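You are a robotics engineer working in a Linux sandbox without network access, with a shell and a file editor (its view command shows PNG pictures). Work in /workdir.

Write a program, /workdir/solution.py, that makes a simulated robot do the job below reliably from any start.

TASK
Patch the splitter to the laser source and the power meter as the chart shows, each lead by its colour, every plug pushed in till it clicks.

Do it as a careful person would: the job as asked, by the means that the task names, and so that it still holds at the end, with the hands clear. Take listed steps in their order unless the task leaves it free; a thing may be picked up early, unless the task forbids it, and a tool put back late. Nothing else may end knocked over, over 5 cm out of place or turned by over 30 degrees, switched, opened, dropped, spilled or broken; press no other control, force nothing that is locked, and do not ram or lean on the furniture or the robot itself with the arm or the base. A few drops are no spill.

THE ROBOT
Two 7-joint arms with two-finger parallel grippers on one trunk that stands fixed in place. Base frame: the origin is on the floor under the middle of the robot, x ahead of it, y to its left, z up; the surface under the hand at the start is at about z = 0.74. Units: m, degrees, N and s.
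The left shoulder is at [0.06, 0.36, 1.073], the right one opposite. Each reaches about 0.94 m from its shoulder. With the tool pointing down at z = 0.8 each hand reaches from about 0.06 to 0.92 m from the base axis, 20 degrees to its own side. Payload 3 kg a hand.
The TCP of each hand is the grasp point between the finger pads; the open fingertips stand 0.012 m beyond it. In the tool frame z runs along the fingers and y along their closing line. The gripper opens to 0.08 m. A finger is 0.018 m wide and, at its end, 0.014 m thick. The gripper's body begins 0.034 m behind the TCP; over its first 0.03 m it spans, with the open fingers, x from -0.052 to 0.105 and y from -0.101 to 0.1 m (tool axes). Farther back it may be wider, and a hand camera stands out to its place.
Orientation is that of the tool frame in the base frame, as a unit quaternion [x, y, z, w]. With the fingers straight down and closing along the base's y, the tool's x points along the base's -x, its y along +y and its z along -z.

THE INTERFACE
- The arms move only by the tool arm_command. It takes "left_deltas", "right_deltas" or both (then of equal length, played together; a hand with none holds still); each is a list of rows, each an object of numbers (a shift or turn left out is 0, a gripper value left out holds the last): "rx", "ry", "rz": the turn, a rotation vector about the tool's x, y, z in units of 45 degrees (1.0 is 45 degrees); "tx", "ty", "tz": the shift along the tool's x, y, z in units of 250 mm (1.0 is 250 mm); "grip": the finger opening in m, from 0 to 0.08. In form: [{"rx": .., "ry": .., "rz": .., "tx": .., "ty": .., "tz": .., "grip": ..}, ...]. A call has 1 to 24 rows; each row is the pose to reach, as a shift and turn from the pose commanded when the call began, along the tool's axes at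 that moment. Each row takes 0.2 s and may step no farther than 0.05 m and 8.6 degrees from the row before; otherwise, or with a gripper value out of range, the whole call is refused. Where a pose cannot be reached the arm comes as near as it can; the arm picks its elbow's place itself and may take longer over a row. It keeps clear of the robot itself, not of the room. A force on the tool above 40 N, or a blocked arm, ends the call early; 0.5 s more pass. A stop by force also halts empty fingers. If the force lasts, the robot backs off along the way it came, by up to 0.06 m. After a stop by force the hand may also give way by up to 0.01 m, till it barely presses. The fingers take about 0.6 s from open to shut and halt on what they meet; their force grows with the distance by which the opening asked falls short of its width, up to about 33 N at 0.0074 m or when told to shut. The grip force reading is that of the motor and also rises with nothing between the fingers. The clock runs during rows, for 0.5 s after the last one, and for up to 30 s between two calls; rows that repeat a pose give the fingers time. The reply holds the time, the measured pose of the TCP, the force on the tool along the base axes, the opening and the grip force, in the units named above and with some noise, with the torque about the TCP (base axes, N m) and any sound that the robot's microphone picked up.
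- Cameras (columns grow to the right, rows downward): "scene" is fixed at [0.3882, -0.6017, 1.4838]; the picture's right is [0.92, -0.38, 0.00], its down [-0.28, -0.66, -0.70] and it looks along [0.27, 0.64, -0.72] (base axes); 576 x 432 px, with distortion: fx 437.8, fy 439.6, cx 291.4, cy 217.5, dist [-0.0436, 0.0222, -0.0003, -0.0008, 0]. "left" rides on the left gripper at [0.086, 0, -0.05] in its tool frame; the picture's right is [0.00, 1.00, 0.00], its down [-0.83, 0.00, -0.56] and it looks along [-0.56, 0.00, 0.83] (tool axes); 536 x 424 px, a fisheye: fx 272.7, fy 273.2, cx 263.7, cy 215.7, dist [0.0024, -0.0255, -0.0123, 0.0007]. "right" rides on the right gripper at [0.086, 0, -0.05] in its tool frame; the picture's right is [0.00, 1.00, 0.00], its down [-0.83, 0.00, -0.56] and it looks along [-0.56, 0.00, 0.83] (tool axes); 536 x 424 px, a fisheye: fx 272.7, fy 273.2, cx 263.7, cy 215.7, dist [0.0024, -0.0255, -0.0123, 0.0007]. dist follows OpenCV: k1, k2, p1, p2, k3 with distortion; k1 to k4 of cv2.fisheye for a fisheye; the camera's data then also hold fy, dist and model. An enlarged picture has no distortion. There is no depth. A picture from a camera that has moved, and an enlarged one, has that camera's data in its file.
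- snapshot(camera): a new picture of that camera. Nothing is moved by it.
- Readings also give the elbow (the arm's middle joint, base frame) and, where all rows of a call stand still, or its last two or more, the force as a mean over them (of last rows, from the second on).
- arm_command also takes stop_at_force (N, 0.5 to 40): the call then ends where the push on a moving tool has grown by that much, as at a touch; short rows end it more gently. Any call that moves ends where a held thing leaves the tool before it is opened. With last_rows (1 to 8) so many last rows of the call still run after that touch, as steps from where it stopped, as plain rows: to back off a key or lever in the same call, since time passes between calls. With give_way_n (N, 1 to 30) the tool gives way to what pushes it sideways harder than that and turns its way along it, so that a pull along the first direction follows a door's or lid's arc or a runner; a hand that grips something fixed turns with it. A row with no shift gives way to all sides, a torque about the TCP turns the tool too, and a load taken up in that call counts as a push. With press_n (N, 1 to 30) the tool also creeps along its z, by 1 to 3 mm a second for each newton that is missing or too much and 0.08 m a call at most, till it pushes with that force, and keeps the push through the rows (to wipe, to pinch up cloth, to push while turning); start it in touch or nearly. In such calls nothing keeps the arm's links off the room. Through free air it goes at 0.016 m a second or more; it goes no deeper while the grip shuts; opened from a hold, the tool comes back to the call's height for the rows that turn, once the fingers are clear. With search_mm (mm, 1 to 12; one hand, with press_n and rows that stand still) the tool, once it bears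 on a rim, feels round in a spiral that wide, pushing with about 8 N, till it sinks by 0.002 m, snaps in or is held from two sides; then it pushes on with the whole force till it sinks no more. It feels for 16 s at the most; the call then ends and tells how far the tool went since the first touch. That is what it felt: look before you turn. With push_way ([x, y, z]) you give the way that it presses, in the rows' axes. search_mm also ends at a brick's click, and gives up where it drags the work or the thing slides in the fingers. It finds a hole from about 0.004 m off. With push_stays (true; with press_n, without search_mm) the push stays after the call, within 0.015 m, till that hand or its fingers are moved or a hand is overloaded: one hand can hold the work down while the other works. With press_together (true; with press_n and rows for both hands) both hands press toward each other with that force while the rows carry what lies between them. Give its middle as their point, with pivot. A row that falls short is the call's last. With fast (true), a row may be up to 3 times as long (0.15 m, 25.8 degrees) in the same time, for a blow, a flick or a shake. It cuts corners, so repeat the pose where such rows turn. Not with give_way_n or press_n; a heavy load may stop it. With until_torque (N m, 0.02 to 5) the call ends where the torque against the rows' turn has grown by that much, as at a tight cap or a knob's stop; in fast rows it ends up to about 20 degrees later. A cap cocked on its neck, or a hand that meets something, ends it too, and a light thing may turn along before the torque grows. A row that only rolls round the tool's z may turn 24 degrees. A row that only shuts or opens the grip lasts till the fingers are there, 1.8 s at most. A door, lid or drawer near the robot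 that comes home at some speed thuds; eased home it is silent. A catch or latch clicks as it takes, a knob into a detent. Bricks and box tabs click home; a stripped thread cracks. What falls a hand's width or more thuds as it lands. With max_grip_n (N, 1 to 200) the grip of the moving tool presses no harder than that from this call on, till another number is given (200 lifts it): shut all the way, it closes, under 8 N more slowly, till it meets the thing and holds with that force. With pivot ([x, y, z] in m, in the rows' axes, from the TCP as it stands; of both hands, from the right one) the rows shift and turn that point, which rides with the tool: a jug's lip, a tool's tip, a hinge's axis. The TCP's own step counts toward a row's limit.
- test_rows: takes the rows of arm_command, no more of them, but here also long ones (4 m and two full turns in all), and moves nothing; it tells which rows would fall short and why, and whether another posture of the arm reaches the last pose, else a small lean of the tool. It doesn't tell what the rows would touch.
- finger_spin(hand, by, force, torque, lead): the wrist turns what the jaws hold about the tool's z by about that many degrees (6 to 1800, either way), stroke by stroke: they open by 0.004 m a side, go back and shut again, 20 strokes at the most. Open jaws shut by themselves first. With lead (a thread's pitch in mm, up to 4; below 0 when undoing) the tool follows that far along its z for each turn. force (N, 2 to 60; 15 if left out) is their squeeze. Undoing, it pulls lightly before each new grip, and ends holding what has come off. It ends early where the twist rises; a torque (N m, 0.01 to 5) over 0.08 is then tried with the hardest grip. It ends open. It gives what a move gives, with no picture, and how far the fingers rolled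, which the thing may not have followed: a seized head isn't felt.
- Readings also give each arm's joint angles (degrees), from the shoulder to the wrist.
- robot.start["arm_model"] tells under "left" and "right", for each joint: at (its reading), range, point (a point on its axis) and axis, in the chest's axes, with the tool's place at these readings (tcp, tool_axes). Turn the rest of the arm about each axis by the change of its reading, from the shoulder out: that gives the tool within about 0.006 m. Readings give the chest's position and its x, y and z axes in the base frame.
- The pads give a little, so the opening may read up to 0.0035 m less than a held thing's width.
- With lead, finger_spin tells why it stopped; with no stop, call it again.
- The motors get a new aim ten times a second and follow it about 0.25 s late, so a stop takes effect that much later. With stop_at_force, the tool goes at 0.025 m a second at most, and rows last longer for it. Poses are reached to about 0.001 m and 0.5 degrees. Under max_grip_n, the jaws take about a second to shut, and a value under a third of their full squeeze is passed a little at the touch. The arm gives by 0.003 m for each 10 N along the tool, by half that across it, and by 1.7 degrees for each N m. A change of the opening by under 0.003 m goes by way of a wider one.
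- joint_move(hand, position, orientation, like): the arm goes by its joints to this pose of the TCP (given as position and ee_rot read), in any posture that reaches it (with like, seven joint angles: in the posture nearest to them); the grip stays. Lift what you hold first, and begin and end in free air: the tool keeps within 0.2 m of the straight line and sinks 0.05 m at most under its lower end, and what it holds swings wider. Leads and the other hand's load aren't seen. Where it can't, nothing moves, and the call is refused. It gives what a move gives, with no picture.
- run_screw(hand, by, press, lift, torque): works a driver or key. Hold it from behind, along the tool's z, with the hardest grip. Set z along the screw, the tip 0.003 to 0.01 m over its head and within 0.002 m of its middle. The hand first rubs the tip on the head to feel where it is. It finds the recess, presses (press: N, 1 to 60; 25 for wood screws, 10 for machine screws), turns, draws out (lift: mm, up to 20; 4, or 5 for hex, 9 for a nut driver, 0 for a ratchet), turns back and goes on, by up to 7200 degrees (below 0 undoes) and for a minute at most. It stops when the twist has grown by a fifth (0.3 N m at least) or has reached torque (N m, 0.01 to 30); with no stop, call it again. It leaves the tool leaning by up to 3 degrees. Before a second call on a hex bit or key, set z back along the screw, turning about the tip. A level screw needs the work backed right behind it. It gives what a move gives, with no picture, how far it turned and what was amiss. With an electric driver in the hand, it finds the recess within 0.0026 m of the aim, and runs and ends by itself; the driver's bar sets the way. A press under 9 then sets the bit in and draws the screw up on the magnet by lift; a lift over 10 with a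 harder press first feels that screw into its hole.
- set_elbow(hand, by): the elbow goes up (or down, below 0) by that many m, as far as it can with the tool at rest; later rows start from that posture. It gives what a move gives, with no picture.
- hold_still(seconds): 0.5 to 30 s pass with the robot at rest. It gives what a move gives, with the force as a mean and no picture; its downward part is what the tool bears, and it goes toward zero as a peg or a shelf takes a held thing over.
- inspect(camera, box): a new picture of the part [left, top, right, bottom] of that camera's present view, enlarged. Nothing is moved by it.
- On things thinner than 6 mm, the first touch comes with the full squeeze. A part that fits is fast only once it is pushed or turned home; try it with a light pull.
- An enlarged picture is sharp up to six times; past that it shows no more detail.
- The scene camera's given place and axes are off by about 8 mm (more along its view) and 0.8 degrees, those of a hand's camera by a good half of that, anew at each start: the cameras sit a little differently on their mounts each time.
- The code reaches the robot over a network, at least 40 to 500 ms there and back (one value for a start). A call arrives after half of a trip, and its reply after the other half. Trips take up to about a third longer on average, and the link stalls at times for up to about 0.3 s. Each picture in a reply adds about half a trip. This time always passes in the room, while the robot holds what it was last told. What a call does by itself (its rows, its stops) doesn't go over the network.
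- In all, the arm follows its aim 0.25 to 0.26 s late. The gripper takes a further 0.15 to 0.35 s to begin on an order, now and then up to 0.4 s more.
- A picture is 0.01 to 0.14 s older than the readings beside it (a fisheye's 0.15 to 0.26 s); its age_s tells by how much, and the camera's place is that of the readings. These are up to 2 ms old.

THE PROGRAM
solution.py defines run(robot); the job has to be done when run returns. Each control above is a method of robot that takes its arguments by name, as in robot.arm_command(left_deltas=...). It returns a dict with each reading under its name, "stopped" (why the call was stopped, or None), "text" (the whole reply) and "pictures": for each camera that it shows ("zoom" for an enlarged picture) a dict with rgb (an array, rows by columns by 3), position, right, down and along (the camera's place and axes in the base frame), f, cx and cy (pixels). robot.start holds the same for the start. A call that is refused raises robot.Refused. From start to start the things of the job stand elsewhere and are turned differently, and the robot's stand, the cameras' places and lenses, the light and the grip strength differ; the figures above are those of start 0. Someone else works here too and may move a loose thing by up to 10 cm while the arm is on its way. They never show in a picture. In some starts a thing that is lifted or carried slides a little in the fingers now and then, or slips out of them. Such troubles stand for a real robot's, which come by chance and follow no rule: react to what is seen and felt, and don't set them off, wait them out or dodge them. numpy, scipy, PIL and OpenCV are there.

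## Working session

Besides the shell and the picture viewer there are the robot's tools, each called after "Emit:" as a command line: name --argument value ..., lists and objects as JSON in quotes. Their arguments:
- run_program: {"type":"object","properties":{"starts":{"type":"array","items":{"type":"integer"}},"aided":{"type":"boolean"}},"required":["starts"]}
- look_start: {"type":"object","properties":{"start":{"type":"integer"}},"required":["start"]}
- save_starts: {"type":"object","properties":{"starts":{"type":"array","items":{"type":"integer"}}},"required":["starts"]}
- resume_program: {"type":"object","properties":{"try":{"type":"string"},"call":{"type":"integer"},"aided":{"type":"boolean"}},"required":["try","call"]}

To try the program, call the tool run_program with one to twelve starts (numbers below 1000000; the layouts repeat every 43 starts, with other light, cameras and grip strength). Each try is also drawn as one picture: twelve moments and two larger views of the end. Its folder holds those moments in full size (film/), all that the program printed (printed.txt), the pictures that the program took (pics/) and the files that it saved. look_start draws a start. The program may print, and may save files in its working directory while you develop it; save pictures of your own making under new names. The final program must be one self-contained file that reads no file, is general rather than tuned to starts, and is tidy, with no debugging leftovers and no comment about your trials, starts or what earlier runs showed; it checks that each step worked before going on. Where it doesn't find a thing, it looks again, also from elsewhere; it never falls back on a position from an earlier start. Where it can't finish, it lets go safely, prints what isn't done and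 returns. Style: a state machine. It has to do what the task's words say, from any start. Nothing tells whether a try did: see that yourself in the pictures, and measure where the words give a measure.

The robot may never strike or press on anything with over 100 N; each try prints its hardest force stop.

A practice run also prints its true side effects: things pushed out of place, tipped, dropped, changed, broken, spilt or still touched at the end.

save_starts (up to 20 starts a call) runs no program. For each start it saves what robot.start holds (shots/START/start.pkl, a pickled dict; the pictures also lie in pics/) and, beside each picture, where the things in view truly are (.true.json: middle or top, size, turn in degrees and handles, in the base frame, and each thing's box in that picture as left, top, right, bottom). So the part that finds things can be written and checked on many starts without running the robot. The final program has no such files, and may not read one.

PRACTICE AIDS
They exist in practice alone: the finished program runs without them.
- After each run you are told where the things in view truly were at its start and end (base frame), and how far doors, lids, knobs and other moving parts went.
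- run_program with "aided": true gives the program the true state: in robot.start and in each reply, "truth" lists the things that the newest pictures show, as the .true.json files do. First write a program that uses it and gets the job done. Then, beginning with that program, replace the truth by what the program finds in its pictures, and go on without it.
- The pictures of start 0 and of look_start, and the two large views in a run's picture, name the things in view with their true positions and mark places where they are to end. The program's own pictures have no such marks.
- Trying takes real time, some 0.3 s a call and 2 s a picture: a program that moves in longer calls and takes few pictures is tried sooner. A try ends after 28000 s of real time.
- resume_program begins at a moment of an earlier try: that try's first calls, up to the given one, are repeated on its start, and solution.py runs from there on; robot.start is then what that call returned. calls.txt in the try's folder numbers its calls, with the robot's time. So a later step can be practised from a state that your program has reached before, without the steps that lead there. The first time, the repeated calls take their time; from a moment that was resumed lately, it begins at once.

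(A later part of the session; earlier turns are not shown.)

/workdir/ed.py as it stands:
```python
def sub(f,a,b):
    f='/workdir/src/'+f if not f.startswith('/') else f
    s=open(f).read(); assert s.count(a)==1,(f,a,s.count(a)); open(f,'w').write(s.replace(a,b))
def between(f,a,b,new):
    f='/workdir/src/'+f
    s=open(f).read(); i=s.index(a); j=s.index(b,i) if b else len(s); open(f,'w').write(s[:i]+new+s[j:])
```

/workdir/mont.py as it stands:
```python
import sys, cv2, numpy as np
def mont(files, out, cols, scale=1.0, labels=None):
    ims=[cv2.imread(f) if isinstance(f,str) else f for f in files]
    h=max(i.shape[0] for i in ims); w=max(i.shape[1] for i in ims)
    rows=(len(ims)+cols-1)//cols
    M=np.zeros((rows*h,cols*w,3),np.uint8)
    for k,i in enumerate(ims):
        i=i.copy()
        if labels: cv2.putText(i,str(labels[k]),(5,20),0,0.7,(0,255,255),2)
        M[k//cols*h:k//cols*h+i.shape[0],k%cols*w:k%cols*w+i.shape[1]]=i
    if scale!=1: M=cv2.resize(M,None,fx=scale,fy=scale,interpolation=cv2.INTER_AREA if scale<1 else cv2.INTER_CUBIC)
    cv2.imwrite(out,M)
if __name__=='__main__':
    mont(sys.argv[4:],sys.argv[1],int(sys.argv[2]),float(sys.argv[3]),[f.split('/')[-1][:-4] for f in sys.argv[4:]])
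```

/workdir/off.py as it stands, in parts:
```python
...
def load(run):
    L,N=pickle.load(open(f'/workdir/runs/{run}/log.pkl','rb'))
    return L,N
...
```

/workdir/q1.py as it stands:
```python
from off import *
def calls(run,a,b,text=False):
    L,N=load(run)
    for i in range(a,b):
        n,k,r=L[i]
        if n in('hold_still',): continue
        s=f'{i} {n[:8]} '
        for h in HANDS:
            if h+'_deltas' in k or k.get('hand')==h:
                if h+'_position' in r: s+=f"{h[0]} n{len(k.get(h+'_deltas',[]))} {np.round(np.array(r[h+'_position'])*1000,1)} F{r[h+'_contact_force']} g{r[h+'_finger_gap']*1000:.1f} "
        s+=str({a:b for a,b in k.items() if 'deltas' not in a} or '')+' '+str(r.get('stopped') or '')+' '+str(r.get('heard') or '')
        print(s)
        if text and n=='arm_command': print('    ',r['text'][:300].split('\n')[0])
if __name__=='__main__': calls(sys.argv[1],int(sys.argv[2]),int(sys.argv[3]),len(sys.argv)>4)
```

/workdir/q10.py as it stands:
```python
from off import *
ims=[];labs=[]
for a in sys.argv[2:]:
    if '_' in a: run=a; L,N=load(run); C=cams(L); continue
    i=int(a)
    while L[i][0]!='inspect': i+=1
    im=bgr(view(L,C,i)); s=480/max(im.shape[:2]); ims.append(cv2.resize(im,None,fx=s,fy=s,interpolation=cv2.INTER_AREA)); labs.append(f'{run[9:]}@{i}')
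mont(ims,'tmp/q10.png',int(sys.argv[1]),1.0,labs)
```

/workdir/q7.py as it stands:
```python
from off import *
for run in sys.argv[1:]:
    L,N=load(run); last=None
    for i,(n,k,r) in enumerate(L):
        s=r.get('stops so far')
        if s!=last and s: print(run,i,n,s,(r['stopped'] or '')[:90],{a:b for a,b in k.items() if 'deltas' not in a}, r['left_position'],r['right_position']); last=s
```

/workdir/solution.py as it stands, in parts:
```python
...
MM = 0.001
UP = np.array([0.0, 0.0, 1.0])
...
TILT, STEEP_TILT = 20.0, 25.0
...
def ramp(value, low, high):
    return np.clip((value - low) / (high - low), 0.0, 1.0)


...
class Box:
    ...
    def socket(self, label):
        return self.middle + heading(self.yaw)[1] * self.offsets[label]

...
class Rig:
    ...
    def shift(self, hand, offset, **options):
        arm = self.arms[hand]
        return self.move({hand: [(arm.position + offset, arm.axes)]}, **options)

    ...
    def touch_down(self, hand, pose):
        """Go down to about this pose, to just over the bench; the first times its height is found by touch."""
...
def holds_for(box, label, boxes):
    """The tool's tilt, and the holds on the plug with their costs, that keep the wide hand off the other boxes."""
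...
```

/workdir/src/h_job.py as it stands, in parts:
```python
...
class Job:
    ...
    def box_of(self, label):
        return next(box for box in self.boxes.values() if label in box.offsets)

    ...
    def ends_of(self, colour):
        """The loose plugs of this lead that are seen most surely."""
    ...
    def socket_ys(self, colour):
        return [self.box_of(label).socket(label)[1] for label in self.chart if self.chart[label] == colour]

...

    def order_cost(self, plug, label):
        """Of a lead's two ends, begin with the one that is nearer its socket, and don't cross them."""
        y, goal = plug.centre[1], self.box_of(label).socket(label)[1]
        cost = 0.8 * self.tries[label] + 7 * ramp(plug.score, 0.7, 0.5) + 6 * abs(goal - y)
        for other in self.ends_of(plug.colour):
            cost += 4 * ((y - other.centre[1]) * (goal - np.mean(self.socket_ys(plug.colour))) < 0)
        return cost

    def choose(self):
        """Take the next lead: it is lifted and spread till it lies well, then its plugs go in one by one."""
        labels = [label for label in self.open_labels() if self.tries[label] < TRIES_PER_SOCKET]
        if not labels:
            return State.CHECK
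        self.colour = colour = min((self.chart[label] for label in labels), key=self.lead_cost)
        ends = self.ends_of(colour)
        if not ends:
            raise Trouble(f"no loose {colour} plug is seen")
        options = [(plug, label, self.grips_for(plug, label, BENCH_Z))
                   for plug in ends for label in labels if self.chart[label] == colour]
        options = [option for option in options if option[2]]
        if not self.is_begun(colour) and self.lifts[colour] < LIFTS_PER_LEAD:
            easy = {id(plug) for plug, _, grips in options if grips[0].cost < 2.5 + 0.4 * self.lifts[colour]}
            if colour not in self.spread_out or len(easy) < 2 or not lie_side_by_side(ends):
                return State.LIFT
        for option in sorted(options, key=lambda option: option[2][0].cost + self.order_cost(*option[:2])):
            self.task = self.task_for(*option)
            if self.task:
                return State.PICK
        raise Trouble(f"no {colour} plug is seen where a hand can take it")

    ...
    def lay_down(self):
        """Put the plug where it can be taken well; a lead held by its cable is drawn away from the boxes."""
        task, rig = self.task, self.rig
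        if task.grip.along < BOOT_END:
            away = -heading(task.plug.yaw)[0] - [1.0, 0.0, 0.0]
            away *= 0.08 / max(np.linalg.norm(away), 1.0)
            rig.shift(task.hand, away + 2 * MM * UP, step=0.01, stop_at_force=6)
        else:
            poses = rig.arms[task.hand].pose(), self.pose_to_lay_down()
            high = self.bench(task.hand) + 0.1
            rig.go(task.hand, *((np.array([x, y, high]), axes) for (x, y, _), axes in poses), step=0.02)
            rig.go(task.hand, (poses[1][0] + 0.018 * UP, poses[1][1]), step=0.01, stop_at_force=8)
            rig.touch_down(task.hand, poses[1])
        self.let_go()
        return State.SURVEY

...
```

Emit:
run_program --starts '[86,87,89,90,91,94,96,101,106,111,113,117]'

```text
start 86: the program ran to its end; ended at 974 s after 658 calls; force stops 0; side effects: none; picture: runs/028_start86/film.png
truly, at the start (base frame, m): yellow test lead middle [0.589, 0.356, 0.742]; yellow plug middle [0.716, 0.332, 0.744], turned -113.0 degrees; yellow plug middle [0.694, 0.281, 0.744], turned -113.0 degrees; blue test lead middle [0.593, -0.173, 0.744]; blue plug middle [0.687, -0.081, 0.744], turned -58.0 degrees; blue plug middle [0.717, -0.129, 0.744], turned -58.0 degrees; orange test lead middle [0.567, 0.121, 0.742]; orange plug middle [0.688, 0.167, 0.744], turned -82.0 degrees; orange plug middle [0.695, 0.111, 0.744], turned -82.0 degrees; green test lead middle [0.504, -0.294, 0.742]; green plug middle [0.607, -0.216, 0.744], turned -66.0 degrees; green plug middle [0.63, -0.267, 0.744], turned -66.0 degrees; red test lead middle [0.57, -0.013, 0.742]; red plug middle [0.681, 0.052, 0.744], turned -72.0 degrees; red plug middle [0.699, -0.001, 0.744], turned -72.0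 degrees; laser source middle [0.843, 0.312, 0.792], turned -77.0 degrees
truly, at the end (base frame, m): yellow test lead middle [0.635, 0.235, 0.76]; yellow plug middle [0.76, 0.293, 0.782], turned -78.0 degrees; yellow plug middle [0.759, 0.183, 0.782], turned -88.0 degrees; blue test lead middle [0.639, 0.011, 0.761]; blue plug middle [0.76, 0.123, 0.782], turned -88.0 degrees; blue plug middle [0.756, -0.099, 0.782], turned -92.0 degrees; orange test lead middle [0.638, -0.029, 0.761]; orange plug middle [0.76, 0.083, 0.782], turned -88.0 degrees; orange plug middle [0.755, -0.139, 0.782], turned -91.0 degrees; green test lead middle [0.639, -0.069, 0.761]; green plug middle [0.762, 0.043, 0.782], turned -89.0 degrees; green plug middle [0.755, -0.179, 0.782], turned -91.0 degrees; red test lead middle [0.641, -0.106, 0.759]; red plug middle [0.762, 0.003, 0.782], turned -88.0 degrees; red plug middle [0.755, -0.219, 0.782], turned -91.0 degrees; laser source middle [0.843, 0.312, 0.792], turned -77.0 degrees
All five leads are patched; every plug clicked and is seen to be home.
began 04:16:35 real 1374 cpu 106 calls 658

start 87: the program ran to its end; ended at 1027 s after 693 calls; force stops 0; side effects: none; picture: runs/028_start87/film.png
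truly, at the start (base frame, m): yellow test lead middle [0.501, 0.208, 0.742]; yellow plug middle [0.625, 0.244, 0.744], turned -86.0 degrees; yellow plug middle [0.629, 0.188, 0.744], turned -86.0 degrees; blue test lead middle [0.507, -0.203, 0.742]; blue plug middle [0.626, -0.152, 0.744], turned -79.0 degrees; blue plug middle [0.637, -0.207, 0.744], turned -79.0 degrees; orange test lead middle [0.537, 0.011, 0.742]; orange plug middle [0.658, 0.058, 0.744], turned -81.0 degrees; orange plug middle [0.666, 0.003, 0.744], turned -81.0 degrees; green test lead middle [0.586, -0.437, 0.742]; green plug middle [0.707, -0.392, 0.744], turned -82.0 degrees; green plug middle [0.715, -0.447, 0.744], turned -82.0 degrees; red test lead middle [0.576, -0.134, 0.742]; red plug middle [0.697, -0.084, 0.744], turned -82.0 degrees; red plug middle [0.705, -0.139, 0.744], turned -82.0 degrees; laser source middle [0.841, 0.215, 0.792], turned -80.0 degrees
truly, at the end (base frame, m): yellow test lead middle [0.643, 0.138, 0.761]; yellow plug middle [0.758, 0.199, 0.782], turned -80.0 degrees; yellow plug middle [0.777, 0.085, 0.782], turned -91.0 degrees; blue test lead middle [0.66, -0.095, 0.76]; blue plug middle [0.778, 0.024, 0.782], turned -90.0 degrees; blue plug middle [0.775, -0.214, 0.782], turned -92.0 degrees; orange test lead middle [0.659, -0.135, 0.761]; orange plug middle [0.778, -0.015, 0.782], turned -90.0 degrees; orange plug middle [0.773, -0.254, 0.782], turned -92.0 degrees; green test lead middle [0.659, -0.174, 0.761]; green plug middle [0.778, -0.055, 0.782], turned -90.0 degrees; green plug middle [0.773, -0.294, 0.782], turned -92.0 degrees; red test lead middle [0.659, -0.217, 0.759]; red plug middle [0.777, -0.096, 0.782], turned -90.0 degrees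; red plug middle [0.771, -0.334, 0.782], turned -92.0 degrees; laser source middle [0.841, 0.214, 0.792], turned -80.0 degrees
All five leads are patched; every plug clicked and is seen to be home.
began 04:17:24 real 1403 cpu 108 calls 693

start 89: the program ran to its end; ended at 1157 s after 677 calls; force stops 0; side effects: none; picture: runs/028_start89/film.png
truly, at the start (base frame, m): yellow test lead middle [0.605, 0.217, 0.742]; yellow plug middle [0.726, 0.264, 0.744], turned -81.0 degrees; yellow plug middle [0.734, 0.208, 0.744], turned -81.0 degrees; blue test lead middle [0.549, -0.21, 0.742]; blue plug middle [0.662, -0.148, 0.744], turned -74.0 degrees; blue plug middle [0.678, -0.202, 0.744], turned -74.0 degrees; orange test lead middle [0.58, 0.053, 0.742]; orange plug middle [0.708, 0.072, 0.744], turned -94.0 degrees; orange plug middle [0.704, 0.016, 0.744], turned -94.0 degrees; green test lead middle [0.567, -0.283, 0.742]; green plug middle [0.691, -0.326, 0.744], turned -121.0 degrees; green plug middle [0.659, -0.373, 0.744], turned -120.0 degrees; red test lead middle [0.554, -0.082, 0.742]; red plug middle [0.671, -0.026, 0.744], turned -77.0 degrees; red plug middle [0.684, -0.08, 0.744], turned -77.0 degrees; power meter middle [0.83, -0.27, 0.792], turned -93.0 degrees
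truly, at the end (base frame, m): yellow test lead middle [0.633, 0.16, 0.76]; yellow plug middle [0.773, 0.218, 0.782], turned -90.0 degrees; yellow plug middle [0.741, 0.096, 0.782], turned -89.0 degrees; blue test lead middle [0.628, -0.084, 0.76]; blue plug middle [0.742, 0.036, 0.782], turned -89.0 degrees; blue plug middle [0.747, -0.205, 0.782], turned -94.0 degrees; orange test lead middle [0.628, -0.124, 0.761]; orange plug middle [0.744, -0.004, 0.782], turned -89.0 degrees; orange plug middle [0.746, -0.245, 0.782], turned -94.0 degrees; green test lead middle [0.628, -0.162, 0.761]; green plug middle [0.744, -0.044, 0.782], turned -89.0 degrees; green plug middle [0.744, -0.286, 0.782], turned -93.0 degrees; red test lead middle [0.627, -0.202, 0.759]; red plug middle [0.745, -0.084, 0.782], turned -88.0 degrees; red plug middle [0.741, -0.325, 0.782], turned -94.0 degrees; power meter middle [0.83, -0.27, 0.792], turned -93.0 degrees
PUSH: no click at socket D, 5 mm past its mouth
All five leads are patched; every plug clicked and is seen to be home.
began 04:17:26 real 1499 cpu 111 calls 677

start 90: the program ran to its end; ended at 1167 s after 703 calls; force stops 0; side effects: none; picture: runs/028_start90/film.png
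truly, at the start (base frame, m): yellow test lead middle [0.603, 0.212, 0.742]; yellow plug middle [0.715, 0.258, 0.744], turned -79.0 degrees; yellow plug middle [0.738, 0.216, 0.744], turned -82.0 degrees; blue test lead middle [0.577, -0.19, 0.744]; blue plug middle [0.709, -0.186, 0.744], turned -102.0 degrees; blue plug middle [0.693, -0.249, 0.744], turned -101.0 degrees; orange test lead middle [0.596, 0.08, 0.742]; orange plug middle [0.722, 0.05, 0.744], turned -116.0 degrees; orange plug middle [0.697, 0.0, 0.744], turned -116.0 degrees; green test lead middle [0.603, -0.301, 0.742]; green plug middle [0.722, -0.358, 0.744], turned -123.0 degrees; green plug middle [0.686, -0.396, 0.744], turned -128.0 degrees; red test lead middle [0.579, -0.119, 0.742]; red plug middle [0.7, -0.074, 0.744], turned -82.0 degrees; red plug middle [0.708, -0.129, 0.744], turned -82.0 degrees; power meter middle [0.85, -0.257, 0.792], turned -85.0 degrees
truly, at the end (base frame, m): yellow test lead middle [0.643, 0.15, 0.76]; yellow plug middle [0.758, 0.205, 0.782], turned -93.0 degrees; yellow plug middle [0.776, 0.085, 0.782], turned -90.0 degrees; blue test lead middle [0.652, -0.092, 0.759]; blue plug middle [0.776, 0.025, 0.782], turned -90.0 degrees; blue plug middle [0.761, -0.204, 0.782], turned -85.0 degrees; orange test lead middle [0.654, -0.13, 0.759]; orange plug middle [0.777, -0.015, 0.782], turned -90.0 degrees; orange plug middle [0.764, -0.244, 0.782], turned -85.0 degrees; green test lead middle [0.655, -0.172, 0.762]; green plug middle [0.778, -0.055, 0.782], turned -90.0 degrees; green plug middle [0.768, -0.284, 0.782], turned -86.0 degrees; red test lead middle [0.659, -0.207, 0.759]; red plug middle [0.777, -0.095, 0.782], turned -90.0 degrees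; red plug middle [0.771, -0.324, 0.782], turned -85.0 degrees; laser source middle [0.843, 0.2, 0.792], turned -93.0 degrees
All five leads are patched; every plug clicked and is seen to be home.
began 04:16:34 real 1535 cpu 120 calls 703

start 91: the program ran to its end; ended at 1020 s after 682 calls; force stops 0; side effects: none; picture: runs/028_start91/film.png
truly, at the start (base frame, m): yellow test lead middle [0.568, 0.307, 0.742]; yellow plug middle [0.697, 0.299, 0.744], turned -106.0 degrees; yellow plug middle [0.681, 0.245, 0.744], turned -106.0 degrees; blue test lead middle [0.594, -0.212, 0.742]; blue plug middle [0.721, -0.193, 0.744], turned -94.0 degrees; blue plug middle [0.718, -0.248, 0.744], turned -94.0 degrees; orange test lead middle [0.548, 0.137, 0.742]; orange plug middle [0.675, 0.112, 0.744], turned -114.0 degrees; orange plug middle [0.652, 0.06, 0.744], turned -114.0 degrees; green test lead middle [0.584, -0.42, 0.742]; green plug middle [0.669, -0.323, 0.744], turned -53.0 degrees; green plug middle [0.702, -0.368, 0.744], turned -53.0 degrees; red test lead middle [0.567, -0.045, 0.742]; red plug middle [0.682, 0.015, 0.744], turned -75.0 degrees; red plug middle [0.697, -0.039, 0.744], turned -75.0 degrees
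truly, at the end (base frame, m): yellow test lead middle [0.641, 0.149, 0.76]; yellow plug middle [0.762, 0.211, 0.782], turned -83.0 degrees; yellow plug middle [0.768, 0.081, 0.782], turned -94.0 degrees; blue test lead middle [0.65, -0.094, 0.76]; blue plug middle [0.762, 0.022, 0.782], turned -95.0 degrees; blue plug middle [0.771, -0.208, 0.782], turned -90.0 degrees; orange test lead middle [0.648, -0.133, 0.761]; orange plug middle [0.759, -0.018, 0.782], turned -95.0 degrees; orange plug middle [0.771, -0.248, 0.782], turned -90.0 degrees; green test lead middle [0.647, -0.171, 0.761]; green plug middle [0.757, -0.058, 0.782], turned -95.0 degrees; green plug middle [0.771, -0.288, 0.782], turned -90.0 degrees; red test lead middle [0.646, -0.212, 0.758]; red plug middle [0.754, -0.098, 0.782], turned -94.0 degrees; red plug middle [0.77, -0.328, 0.782], turned -91.0 degrees; laser source middle [0.846, 0.222, 0.792], turned -83.0 degrees
All five leads are patched; every plug clicked and is seen to be home.
began 04:16:36 real 1424 cpu 113 calls 682

start 94: the program ran to its end; ended at 1134 s after 667 calls; force stops 0; side effects: none; picture: runs/028_start94/film.png
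truly, at the start (base frame, m): yellow test lead middle [0.607, 0.286, 0.742]; yellow plug middle [0.723, 0.343, 0.744], turned -77.0 degrees; yellow plug middle [0.736, 0.289, 0.744], turned -76.0 degrees; blue test lead middle [0.523, -0.164, 0.742]; blue plug middle [0.625, -0.085, 0.744], turned -65.0 degrees; blue plug middle [0.649, -0.136, 0.744], turned -65.0 degrees; orange test lead middle [0.56, 0.247, 0.742]; orange plug middle [0.689, 0.245, 0.744], turned -103.0 degrees; orange plug middle [0.676, 0.191, 0.744], turned -103.0 degrees; green test lead middle [0.599, -0.113, 0.744]; green plug middle [0.722, -0.154, 0.744], turned -119.0 degrees; green plug middle [0.695, -0.203, 0.744], turned -119.0 degrees; red test lead middle [0.528, 0.094, 0.742]; red plug middle [0.657, 0.1, 0.744], turned -100.0 degrees; red plug middle [0.648, 0.045, 0.744], turned -100.0 degrees; power meter middle [0.839, -0.155, 0.792], turned -94.0 degrees
truly, at the end (base frame, m): yellow test lead middle [0.639, 0.262, 0.759]; yellow plug middle [0.771, 0.319, 0.782], turned -92.0 degrees; yellow plug middle [0.755, 0.185, 0.782], turned -89.0 degrees; blue test lead middle [0.638, 0.02, 0.76]; blue plug middle [0.757, 0.124, 0.782], turned -87.0 degrees; blue plug middle [0.759, -0.09, 0.782], turned -94.0 degrees; orange test lead middle [0.637, -0.02, 0.761]; orange plug middle [0.76, 0.085, 0.782], turned -88.0 degrees; orange plug middle [0.755, -0.13, 0.782], turned -94.0 degrees; green test lead middle [0.636, -0.058, 0.763]; green plug middle [0.761, 0.044, 0.782], turned -87.0 degrees; green plug middle [0.753, -0.17, 0.782], turned -94.0 degrees; red test lead middle [0.637, -0.096, 0.759]; red plug middle [0.762, 0.004, 0.782], turned -87.0 degrees; red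 plug middle [0.75, -0.21, 0.782], turned -94.0 degrees; laser source middle [0.855, 0.316, 0.792], turned -91.0 degrees
All five leads are patched; every plug clicked and is seen to be home.
began 04:16:57 real 1454 cpu 110 calls 667

start 96: the program ran to its end; ended at 1120 s after 733 calls; force stops 0; side effects: none; picture: runs/028_start96/film.png
truly, at the start (base frame, m): yellow test lead middle [0.519, 0.155, 0.743]; yellow plug middle [0.616, 0.241, 0.744], turned -61.0 degrees; yellow plug middle [0.642, 0.192, 0.744], turned -61.0 degrees; blue test lead middle [0.533, -0.137, 0.742]; blue plug middle [0.659, -0.16, 0.744], turned -113.0 degrees; blue plug middle [0.637, -0.212, 0.744], turned -113.0 degrees; orange test lead middle [0.592, 0.099, 0.742]; orange plug middle [0.715, 0.136, 0.744], turned -86.0 degrees; orange plug middle [0.719, 0.08, 0.744], turned -86.0 degrees; green test lead middle [0.563, -0.316, 0.742]; green plug middle [0.691, -0.334, 0.744], turned -110.0 degrees; green plug middle [0.671, -0.386, 0.744], turned -110.0 degrees; red test lead middle [0.54, -0.103, 0.742]; red plug middle [0.651, -0.036, 0.744], turned -73.0 degrees; red plug middle [0.668, -0.09, 0.744], turned -73.0 degrees; laser source middle [0.849, 0.214, 0.792], turned -84.0 degrees
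truly, at the end (base frame, m): yellow test lead middle [0.647, 0.144, 0.76]; yellow plug middle [0.764, 0.205, 0.782], turned -84.0 degrees; yellow plug middle [0.778, 0.085, 0.782], turned -90.0 degrees; blue test lead middle [0.652, -0.076, 0.76]; blue plug middle [0.779, 0.025, 0.782], turned -90.0 degrees; blue plug middle [0.764, -0.189, 0.782], turned -99.0 degrees; orange test lead middle [0.649, -0.115, 0.761]; orange plug middle [0.779, -0.015, 0.782], turned -90.0 degrees; orange plug middle [0.758, -0.229, 0.782], turned -98.0 degrees; green test lead middle [0.645, -0.155, 0.761]; green plug middle [0.778, -0.055, 0.782], turned -90.0 degrees; green plug middle [0.753, -0.269, 0.782], turned -99.0 degrees; red test lead middle [0.644, -0.181, 0.759]; red plug middle [0.778, -0.095, 0.782], turned -90.0 degrees; red plug middle [0.746, -0.308, 0.782], turned -99.0 degrees; laser source middle [0.849, 0.214, 0.792], turned -84.0 degrees
LIFT: the red lead can't be taken by its loop
LIFT: the red lead can't be taken by its loop
SPREAD: the right hand was stopped on its way
All five leads are patched; every plug clicked and is seen to be home.
began 04:16:59 real 1536 cpu 131 calls 733

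start 101: the program ran to its end; ended at 1107 s after 656 calls; force stops 0; side effects: none; picture: runs/028_start101/film.png
truly, at the start (base frame, m): yellow test lead middle [0.563, 0.22, 0.742]; yellow plug middle [0.692, 0.224, 0.744], turned -101.0 degrees; yellow plug middle [0.681, 0.169, 0.744], turned -101.0 degrees; blue test lead middle [0.611, -0.246, 0.742]; blue plug middle [0.732, -0.201, 0.744], turned -82.0 degrees; blue plug middle [0.739, -0.256, 0.744], turned -82.0 degrees; orange test lead middle [0.529, -0.037, 0.742]; orange plug middle [0.649, 0.011, 0.744], turned -81.0 degrees; orange plug middle [0.658, -0.044, 0.744], turned -81.0 degrees; green test lead middle [0.602, -0.486, 0.742]; green plug middle [0.713, -0.421, 0.744], turned -72.0 degrees; green plug middle [0.73, -0.474, 0.744], turned -72.0 degrees; red test lead middle [0.558, -0.119, 0.742]; red plug middle [0.687, -0.113, 0.744], turned -100.0 degrees; red plug middle [0.678, -0.168, 0.744], turned -100.0 degrees
truly, at the end (base frame, m): yellow test lead middle [0.649, 0.077, 0.761]; yellow plug middle [0.769, 0.147, 0.782], turned -79.0 degrees; yellow plug middle [0.777, 0.036, 0.782], turned -91.0 degrees; blue test lead middle [0.661, -0.148, 0.759]; blue plug middle [0.777, -0.025, 0.782], turned -90.0 degrees; blue plug middle [0.774, -0.268, 0.782], turned -89.0 degrees; orange test lead middle [0.661, -0.189, 0.761]; orange plug middle [0.777, -0.065, 0.782], turned -90.0 degrees; orange plug middle [0.777, -0.308, 0.782], turned -89.0 degrees; green test lead middle [0.66, -0.228, 0.761]; green plug middle [0.777, -0.105, 0.782], turned -90.0 degrees; green plug middle [0.775, -0.347, 0.782], turned -90.0 degrees; red test lead middle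 [0.663, -0.267, 0.758]; red plug middle [0.777, -0.145, 0.782], turned -90.0 degrees; red plug middle [0.777, -0.387, 0.782], turned -90.0 degrees; power meter middle [0.86, -0.327, 0.792], turned -89.0 degrees
All five leads are patched; every plug clicked and is seen to be home.
began 04:16:58 real 1437 cpu 111 calls 656

start 106: the program ran to its end; ended at 1005 s after 655 calls; force stops 0; side effects: none; picture: runs/028_start106/film.png
truly, at the start (base frame, m): yellow test lead middle [0.519, 0.344, 0.742]; yellow plug middle [0.646, 0.366, 0.744], turned -93.0 degrees; yellow plug middle [0.644, 0.31, 0.744], turned -93.0 degrees; blue test lead middle [0.595, -0.128, 0.742]; blue plug middle [0.719, -0.091, 0.744], turned -86.0 degrees; blue plug middle [0.723, -0.147, 0.744], turned -86.0 degrees; orange test lead middle [0.545, 0.145, 0.742]; orange plug middle [0.673, 0.159, 0.744], turned -96.0 degrees; orange plug middle [0.667, 0.103, 0.744], turned -96.0 degrees; green test lead middle [0.579, -0.266, 0.742]; green plug middle [0.708, -0.275, 0.744], turned -106.0 degrees; green plug middle [0.692, -0.329, 0.744], turned -106.0 degrees; red test lead middle [0.618, 0.042, 0.742]; red plug middle [0.745, 0.064, 0.744], turned -93.0 degrees; red plug middle [0.742, 0.008, 0.744], turned -93.0 degrees; power meter middle [0.849, -0.181, 0.792], turned -97.0 degrees
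truly, at the end (base frame, m): yellow test lead middle [0.64, 0.248, 0.761]; yellow plug middle [0.751, 0.312, 0.782], turned -89.0 degrees; yellow plug middle [0.778, 0.185, 0.782], turned -90.0 degrees; blue test lead middle [0.658, 0.013, 0.76]; blue plug middle [0.777, 0.125, 0.782], turned -90.0 degrees; blue plug middle [0.774, -0.11, 0.782], turned -98.0 degrees; orange test lead middle [0.655, -0.024, 0.76]; orange plug middle [0.777, 0.085, 0.782], turned -90.0 degrees; orange plug middle [0.768, -0.15, 0.782], turned -98.0 degrees; green test lead middle [0.652, -0.066, 0.761]; green plug middle [0.777, 0.045, 0.782], turned -90.0 degrees; green plug middle [0.763, -0.19, 0.782], turned -97.0 degrees; red test lead middle [0.651, -0.101, 0.759]; red plug middle [0.778, 0.005, 0.782], turned -90.0 degrees; red plug middle [0.757, -0.229, 0.782], turned -98.0 degrees; laser source middle [0.834, 0.313, 0.792], turned -89.0 degrees
All five leads are patched; every plug clicked and is seen to be home.
began 04:17:22 real 1349 cpu 107 calls 655

start 111: the program ran to its end; ended at 1312 s after 813 calls; force stops 1, the hardest at 40 N; side effects: none; picture: runs/028_start111/film.png
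truly, at the start (base frame, m): yellow test lead middle [0.584, 0.195, 0.742]; yellow plug middle [0.686, 0.274, 0.744], turned -65.0 degrees; yellow plug middle [0.71, 0.223, 0.744], turned -65.0 degrees; blue test lead middle [0.542, -0.245, 0.742]; blue plug middle [0.666, -0.211, 0.744], turned -87.0 degrees; blue plug middle [0.669, -0.267, 0.744], turned -87.0 degrees; orange test lead middle [0.561, 0.029, 0.742]; orange plug middle [0.689, 0.041, 0.744], turned -97.0 degrees; orange plug middle [0.682, -0.014, 0.744], turned -97.0 degrees; green test lead middle [0.607, -0.326, 0.742]; green plug middle [0.737, -0.314, 0.744], turned -124.0 degrees; green plug middle [0.706, -0.361, 0.744], turned -124.0 degrees; red test lead middle [0.591, -0.094, 0.742]; red plug middle [0.72, -0.098, 0.744], turned -104.0 degrees; red plug middle [0.706, -0.152, 0.744], turned -104.0 degrees; laser source middle [0.838, 0.205, 0.792], turned -99.0 degrees
truly, at the end (base frame, m): yellow test lead middle [0.643, 0.16, 0.759]; yellow plug middle [0.754, 0.218, 0.782], turned -99.0 degrees; yellow plug middle [0.778, 0.085, 0.781], turned -90.0 degrees; blue test lead middle [0.658, -0.085, 0.76]; blue plug middle [0.779, 0.025, 0.782], turned -90.0 degrees; blue plug middle [0.773, -0.2, 0.782], turned -90.0 degrees; orange test lead middle [0.657, -0.126, 0.76]; orange plug middle [0.777, -0.015, 0.782], turned -90.0 degrees; orange plug middle [0.773, -0.24, 0.782], turned -90.0 degrees; green test lead middle [0.659, -0.183, 0.762]; green plug middle [0.777, -0.055, 0.782], turned -90.0 degrees; green plug middle [0.774, -0.28, 0.782], turned -89.0 degrees; red test lead middle [0.659, -0.207, 0.759]; red plug middle [0.778, -0.095, 0.782], turned -90.0 degrees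; red plug middle [0.775, -0.32, 0.782], turned -89.0 degrees; laser source middle [0.838, 0.205, 0.792], turned -99.0 degrees
CARRY: the red plug lies badly in the fingers
ALIGN: the left hand was stopped on its way
PUSH: no click at socket IN, 5 mm past its mouth
CARRY: no yellow plug is seen between the fingers
All five leads are patched; every plug clicked and is seen to be home.
began 04:16:57 real 1651 cpu 128 calls 813

start 113: the program ran to its end; ended at 1102 s after 681 calls; force stops 0; side effects: none; picture: runs/028_start113/film.png
truly, at the start (base frame, m): yellow test lead middle [0.591, 0.255, 0.742]; yellow plug middle [0.684, 0.345, 0.744], turned -58.0 degrees; yellow plug middle [0.713, 0.298, 0.744], turned -58.0 degrees; blue test lead middle [0.594, -0.047, 0.742]; blue plug middle [0.721, -0.025, 0.744], turned -92.0 degrees; blue plug middle [0.719, -0.081, 0.744], turned -92.0 degrees; orange test lead middle [0.598, 0.156, 0.742]; orange plug middle [0.711, 0.219, 0.744], turned -73.0 degrees; orange plug middle [0.727, 0.165, 0.744], turned -73.0 degrees; green test lead middle [0.49, -0.177, 0.742]; green plug middle [0.609, -0.228, 0.744], turned -126.0 degrees; green plug middle [0.576, -0.274, 0.744], turned -126.0 degrees; red test lead middle [0.555, 0.023, 0.742]; red plug middle [0.677, 0.067, 0.744], turned -83.0 degrees; red plug middle [0.683, 0.013, 0.744], turned -83.0 degrees; power meter middle [0.836, -0.169, 0.792], turned -93.0 degrees
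truly, at the end (base frame, m): yellow test lead middle [0.639, 0.248, 0.761]; yellow plug middle [0.756, 0.307, 0.782], turned -89.0 degrees; yellow plug middle [0.77, 0.184, 0.782], turned -90.0 degrees; blue test lead middle [0.646, 0.017, 0.759]; blue plug middle [0.773, 0.124, 0.782], turned -89.0 degrees; blue plug middle [0.754, -0.104, 0.782], turned -93.0 degrees; orange test lead middle [0.644, -0.023, 0.76]; orange plug middle [0.772, 0.084, 0.782], turned -90.0 degrees; orange plug middle [0.751, -0.144, 0.782], turned -93.0 degrees; green test lead middle [0.643, -0.065, 0.76]; green plug middle [0.772, 0.044, 0.782], turned -89.0 degrees; green plug middle [0.749, -0.184, 0.782], turned -93.0 degrees; red test lead middle [0.651, -0.109, 0.76]; red plug middle [0.773, 0.004, 0.782], turned -90.0 degrees; red plug middle [0.748, -0.224, 0.782], turned -93.0 degrees; laser source middle [0.84, 0.308, 0.792], turned -90.0 degrees
All five leads are patched; every plug clicked and is seen to be home.
began 04:17:25 real 1437 cpu 115 calls 681

start 117: the program ran to its end; ended at 1110 s after 679 calls; force stops 0; side effects: none; picture: runs/028_start117/film.png
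truly, at the start (base frame, m): yellow test lead middle [0.538, 0.189, 0.742]; yellow plug middle [0.662, 0.226, 0.744], turned -86.0 degrees; yellow plug middle [0.666, 0.17, 0.744], turned -86.0 degrees; blue test lead middle [0.58, -0.211, 0.743]; blue plug middle [0.726, -0.218, 0.744], turned -97.0 degrees; blue plug middle [0.678, -0.252, 0.744], turned -99.0 degrees; orange test lead middle [0.582, -0.027, 0.742]; orange plug middle [0.703, 0.015, 0.744], turned -83.0 degrees; orange plug middle [0.71, -0.04, 0.744], turned -83.0 degrees; green test lead middle [0.529, -0.447, 0.742]; green plug middle [0.629, -0.365, 0.744], turned -63.0 degrees; green plug middle [0.654, -0.415, 0.744], turned -63.0 degrees; red test lead middle [0.564, -0.153, 0.742]; red plug middle [0.676, -0.091, 0.744], turned -74.0 degrees; red plug middle [0.693, -0.144, 0.744], turned -74.0 degrees; power meter middle [0.84, -0.323, 0.792], turned -93.0 degrees
truly, at the end (base frame, m): yellow test lead middle [0.639, 0.082, 0.761]; yellow plug middle [0.751, 0.145, 0.782], turned -89.0 degrees; yellow plug middle [0.776, 0.033, 0.782], turned -94.0 degrees; blue test lead middle [0.648, -0.138, 0.759]; blue plug middle [0.771, -0.027, 0.782], turned -94.0 degrees; blue plug middle [0.759, -0.259, 0.782], turned -93.0 degrees; orange test lead middle [0.646, -0.178, 0.761]; orange plug middle [0.769, -0.067, 0.782], turned -94.0 degrees; orange plug middle [0.757, -0.299, 0.782], turned -93.0 degrees; green test lead middle [0.642, -0.218, 0.761]; green plug middle [0.766, -0.107, 0.782], turned -94.0 degrees; green plug middle [0.753, -0.339, 0.782], turned -93.0 degrees; red test lead middle [0.641, -0.257, 0.759]; red plug middle [0.762, -0.147, 0.782], turned -94.0 degrees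; red plug middle [0.751, -0.379, 0.782], turned -93.0 degrees; power meter middle [0.84, -0.323, 0.792], turned -93.0 degrees
All five leads are patched; every plug clicked and is seen to be home.
began 04:16:36 real 1487 cpu 109 calls 679
```

```bash
cd /workdir && python3 q7.py 028_start111 | cut -c1-300; python3 - <<'EOF'
from off import *
for run in ('028_start111','028_start96','028_start89'):
    L,N=load(run); print(run,[(n['call'],n['name'],n['text']) for n in N if n['kind']=='trouble'])
    print('   ',[(n['call'],n['label'],round(n['grip']['along']*1e3),n['grip']['tilt'],round(float(n['grip']['cost']),1),round(n['gap']*1e3,1),n['next']) for n in N if n['kind']=='task'])
    print('   ',[(n['call'],n['label'],n['next']) for n in N if n['kind']=='push' and n['next']!='RELEASE'])
    print('   ',[(n['call'],np.round(n['boxes']['source'][0],4).tolist(),round(float(n['boxes']['source'][1]),1)) for n in N if n['kind']=='state' and n['name'] in('push','pick')][-7:])
EOF
```

```text
028_start111 143 arm_command 1, the hardest at 40 N stopped in row 1 (right hand): the force on the tool passed its limit at 40 N (the reading {} [0.6017, 0.3191, 1.0294] [0.5647, -0.1762, 0.7546]
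028_start111 [(136, 'carry', 'the red plug lies badly in the fingers'), (693, 'align', 'the left hand was stopped on its way'), (744, 'measure_held', 'no yellow plug is seen between the fingers'), (744, 'carry', 'no yellow plug is seen between the fingers')]
    [(82, '4', 1, 20.0, 0.2, 8.3, 'CARRY'), (132, 'D', -13, 20.0, 2.0, 8.2, 'CARRY'), (167, 'D', -11, 20.0, 3.4, 7.7, 'CARRY'), (243, '2', -3, 20.0, 0.0, 8.2, 'CARRY'), (289, 'B', -3, 20.0, 0.3, 8.1, 'CARRY'), (360, '1', -3, 20.0, 0.0, 8.1, 'CARRY'), (406, 'A', -3, 20.0, 0.3, 8.3, 'CARRY'), (478, '3', -3, 20.0, 0.1, 7.9, 'CARRY'), (524, 'C', -3, 20.0, 3.3, 8.0, 'LAY_DOWN'), (552, 'C', -3, 20.0, 0.3, 8.0, 'CARRY'), (631, 'OUT', -3, 20.0, 0.0, 8.5, 'CARRY'), (682, 'IN', -15, 25.0, 0.3, 7.6, 'CARRY'), (718, 'IN', -17, 25.0, 0.3, 7.7, 'CARRY'), (774, 'IN', -17, 25.0, 0.1, 8.0, 'CARRY')]
    [(740, 'IN', 'CARRY')]
    [(621, [0.7714, 0.215, 0.7828], -7.7), (650, [0.7717, 0.2153, 0.7829], -10.2), (672, [0.7717, 0.2153, 0.7829], -10.2), (708, [0.7717, 0.2153, 0.7829], -10.2), (737, [0.7717, 0.2153, 0.7829], -10.2), (764, [0.7717, 0.2153, 0.7829], -10.2), (790, [0.7717, 0.2153, 0.7829], -10.2)]
028_start96 [(76, 'lift', "the red lead can't be taken by its loop"), (89, 'lift', "the red lead can't be taken by its loop"), (216, 'spread', 'the right hand was stopped on its way')]
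    [(110, '4', -3, 20.0, 0.0, 8.2, 'CARRY'), (169, 'D', -7, 20.0, 1.6, 7.6, 'CARRY'), (267, 'A', 1, 20.0, 0.2, 8.2, 'CARRY'), (318, '1', -3, 20.0, 0.3, 8.2, 'CARRY'), (390, 'B', -3, 20.0, 0.0, 8.3, 'CARRY'), (436, '2', -3, 20.0, 0.3, 8.3, 'CARRY'), (509, 'OUT', -3, 20.0, 0.0, 8.4, 'CARRY'), (563, 'IN', -3, 20.0, 0.3, 8.2, 'CARRY'), (637, 'C', -3, 20.0, 0.0, 7.9, 'CARRY'), (690, '3', -3, 20.0, 0.3, 8.4, 'CARRY')]
    []
    [(531, [0.7807, 0.2057, 0.7838], 5.7), (553, [0.7807, 0.2057, 0.7838], 5.7), (582, [0.7807, 0.2057, 0.7838], 5.7), (627, [0.7807, 0.2057, 0.7838], 5.7), (659, [0.7807, 0.2057, 0.7838], 5.7), (680, [0.7807, 0.2057, 0.7838], 5.7), (709, [0.7807, 0.2057, 0.7838], 5.7)]
028_start89 []
    [(82, '4', -3, 20.0, 0.0, 8.2, 'CARRY'), (136, 'D', -17, 20.0, 5.8, 7.8, 'CARRY'), (230, 'A', -3, 20.0, 0.0, 7.9, 'CARRY'), (277, '1', -3, 20.0, 0.3, 8.3, 'CARRY'), (354, 'B', -3, 20.0, 0.0, 8.6, 'CARRY'), (402, '2', -3, 20.0, 0.3, 8.3, 'CARRY'), (470, '3', -3, 20.0, 0.0, 8.3, 'CARRY'), (516, 'C', -3, 20.0, 0.3, 8.3, 'CARRY'), (590, 'IN', -3, 20.0, 0.0, 8.3, 'CARRY'), (639, 'OUT', -3, 20.0, 0.3, 8.4, 'CARRY')]
    [(155, 'D', 'CARRY')]
    [(486, [0.7915, 0.2166, 0.7835], -0.7), (506, [0.7915, 0.2166, 0.7835], -0.7), (535, [0.7915, 0.2166, 0.7835], -0.7), (580, [0.7915, 0.2166, 0.7835], -0.7), (609, [0.7915, 0.2166, 0.7835], -0.7), (629, [0.7915, 0.2166, 0.7835], -0.7), (655, [0.7912, 0.2167, 0.7836], -0.8)]
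```

```bash
cd /workdir && python3 q1.py 028_start111 123 146 | cut -c1-230; python3 q1.py 028_start111 684 698 | cut -c1-230;  python3 q1.py 028_start96 207 220 | cut -c1-230; python3 q10.py 3 028_start111 125 136 160 028_start89 128 028_start96 72 103
```

```text
124 inspect {'camera': 'right', 'box': [165, 84, 343, 265]}  
125 test_row   
126 arm_comm r n7 [ 527.1 -128.9  863.1] F[0.1, -0.3, 0.7] g24.9   
127 arm_comm r n11 [ 535.4 -161.9  770. ] F[1.3, -0.2, -0.3] g24.9 {'stop_at_force': 8}  
128 arm_comm r n9 [ 537.1 -167.5  757.4] F[0.4, -0.8, -0.3] g24.9 {'stop_at_force': 3}  
129 arm_comm r n18 [ 537.3 -166.1  754.5] F[0.2, 0.6, -0.2] g24.9 {'stop_at_force': 3} stopped in row 9 (right hand): the force on the tool changed by as much as was asked; the commanded pose now lies on the row's line, as far alo
130 arm_comm r n2 [ 536.8 -167.   754.7] F[0.2, 0.3, 0.4] g24.9   
131 arm_comm r n1 [ 536.8 -167.   754.7] F[-0.6, 0.3, 1.3] g8.2   
132 arm_comm r n5 [ 526.4 -133.6  757.8] F[-1.4, -0.8, -0.9] g8.2   
133 arm_comm r n7 [ 527.7 -133.1  845.8] F[0.3, -0.4, -0.1] g8.2   
135 inspect {'camera': 'right', 'box': [230, 247, 314, 340]}  
136 inspect {'camera': 'right', 'box': [228, 223, 316, 357]}  
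137 test_row   
138 test_row   
139 arm_comm r n15 [ 564.7 -177.2  840.9] F[-0.3, 0.7, 0.8] g8.2   
140 arm_comm r n8 [ 564.6 -175.4  772.8] F[1.3, -0.8, 0.1] g8.2 {'stop_at_force': 8}  
141 arm_comm r n10 [ 565.2 -176.8  757.4] F[0.5, 0.1, 0.0] g8.2 {'stop_at_force': 3}  
142 arm_comm r n7 [ 564.9 -176.5  754.6] F[0.2, -0.4, 1.2] g8.2 {'stop_at_force': 3}  
143 arm_comm r n1 [ 564.7 -176.2  754.6] F[-0.4, 0.0, 0.8] g21.7  stopped in row 1 (right hand): the force on the tool passed its limit at 40 N (the readings are from after the stop); the commanded pose is now the measured one 
144 arm_comm r n8 [ 523.  -165.3  872.2] F[-0.7, 0.1, 0.2] g21.7   
145 arm_comm l n7 [ 457.2  178.7 1021.5] F[0.8, -0.1, 0.1] g17.9 r n7 [ 457.  -262.  1019.5] F[0.5, 0.6, -0.7] g17.7   
685 inspect {'camera': 'left', 'box': [199, 254, 284, 335]}  
686 arm_comm l n17 [688.2  81.2 846. ] F[0.0, -0.8, -0.7] g7.6   
688 inspect {'camera': 'left', 'box': [27, 231, 322, 303]}  
689 arm_comm l n5 [731.2 105.4 828.6] F[-1.0, 0.2, -0.6] g7.6   
691 inspect {'camera': 'left', 'box': [158, 230, 273, 302]}  
692 inspect {'camera': 'left', 'box': [203, 256, 288, 337]}  
693 arm_comm l n5 [738.2  85.5 795. ] F[0.1, -0.3, -0.4] g0.1 {'stop_at_force': 6} stopped in row 5 (left hand): the held thing left the tool; the commanded pose is now the measured one 
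694 arm_comm l n1 [738.1  85.5 794.9] F[-0.6, 0.2, 0.2] g17.8   
695 arm_comm l n6 [704.2  84.8 874. ] F[-0.2, 0.8, -0.2] g17.8   
696 arm_comm l n9 [ 455.6  179.8 1020.9] F[0.9, 0.1, 0.0] g17.8 r n9 [ 455.9 -261.7 1022.1] F[0.6, -1.3, -0.1] g18.1   
697 joint_mo l n0 [ 640.4  180.2 1019.6] F[0.5, -0.1, 0.1] g17.8 {'hand': 'left', 'position': [0.64, np.float64(0.18), np.float64(1.02)], 'like': [0.0, 10.0, 0.0, 120.0, 0.0, 50.0, 0.0], 'orientation': [0.0, 1.0, 0.0, 0.0]}  
207 arm_comm r n7 [ 433.5 -112.1  758.1] F[-0.5, -0.3, -0.3] g18.1 {'stop_at_force': 3}  
208 arm_comm r n13 [ 433.9 -111.2  754.2] F[0.6, -0.9, -0.5] g18.1 {'stop_at_force': 3}  
209 arm_comm r n1 [ 434.  -111.4  754.2] F[0.5, -0.3, -0.1] g2.2   
210 arm_comm r n2 [ 435.4 -111.7  763.8] F[0.2, 0.6, 0.3] g2.2   
211 arm_comm r n24 [ 433.1 -112.3  995.1] F[-0.4, -0.2, 0.0] g2.0 {'stop_at_force': 4}  
212 arm_comm r n6 [ 434.2 -111.1 1042.7] F[0.1, 0.3, 0.1] g0.9 {'stop_at_force': 4}  
213 test_row   
214 arm_comm r n24 [ 561.2  -84.2 1041.4] F[0.0, 0.5, -0.6] g0.9   
215 arm_comm r n24 [491.4 -83.4 980.5] F[0.6, -0.4, -0.5] g0.9   
216 arm_comm r n24 [382.9 -83.8 887.5] F[0.4, 0.3, 0.4] g0.0  stopped in row 23 (right hand): the held thing left the tool; the commanded pose is now the measured one 
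217 arm_comm r n8 [318.7 -83.6 767.1] F[-0.5, 0.7, 0.3] g0.0   
218 arm_comm r n1 [318.7 -83.7 767.2] F[-0.1, 0.3, 0.3] g18.2   
219 arm_comm r n8 [457.2 -82.8 905.8] F[-0.1, 0.1, 0.7] g18.2   
```

View /workdir/tmp/q10.png

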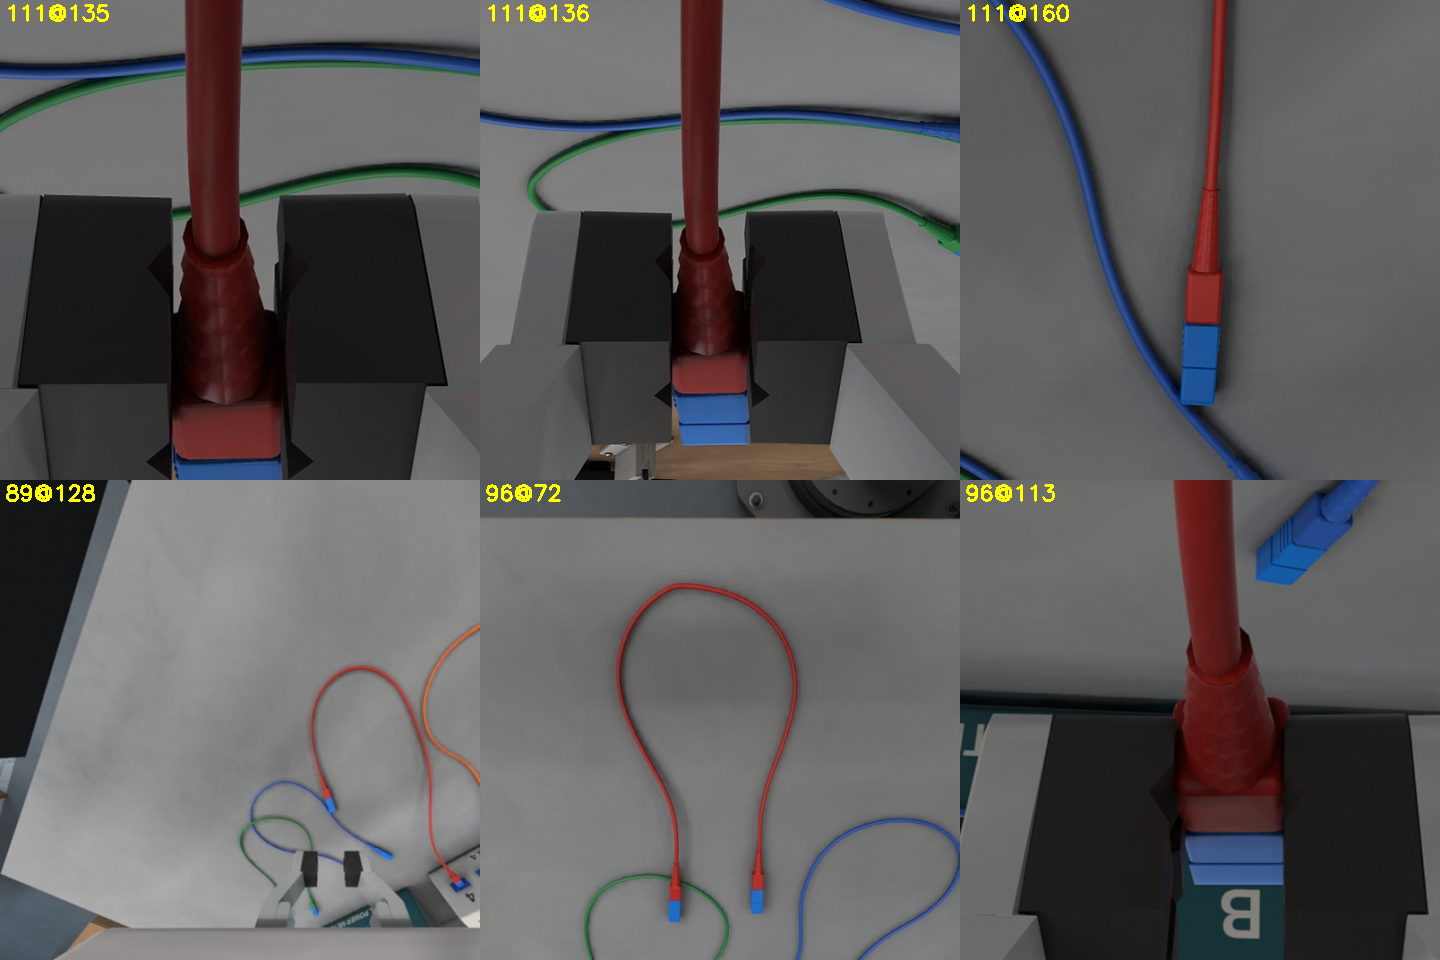

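```bash
cd /workdir && python3 - <<'EOF'
from ed import *
sub('h_job.py','''            rig.touch_down(task.hand, poses[1])
''','''            rig.touch_down(task.hand, poses[1])
            rig.shift(task.hand, MM * UP)
''')
between('h_job.py','    def order_cost(self','    def choose(self):','''    def order_cost(self, plug, label):
        """Of a lead's two ends, begin with a cramped socket or else the nearer one, and don't cross them."""
        box = self.box_of(label)
        y, goal = plug.centre[1], box.socket(label)[1]
        cramped = holds_for(box, label, self.boxes.values())[0] == STEEP_TILT
        cost = 0.8 * self.tries[label] + 7 * ramp(plug.score, 0.7, 0.5) + 6 * abs(goal - y) - 2 * cramped
        for other in self.ends_of(plug.colour):
            cost += 4 * ((y - other.centre[1]) * (goal - np.mean(self.socket_ys(plug.colour))) < 0)
        return cost

''')
EOF
cat src/*.py dev.py > solution.py && python3 -c "import solution"; cat > tmp/score.py <<'EOF'
EOF
ls runs/028_start111
```

```text
calls.txt
film
film.png
log.pkl
pics
printed.txt
solution.py
```

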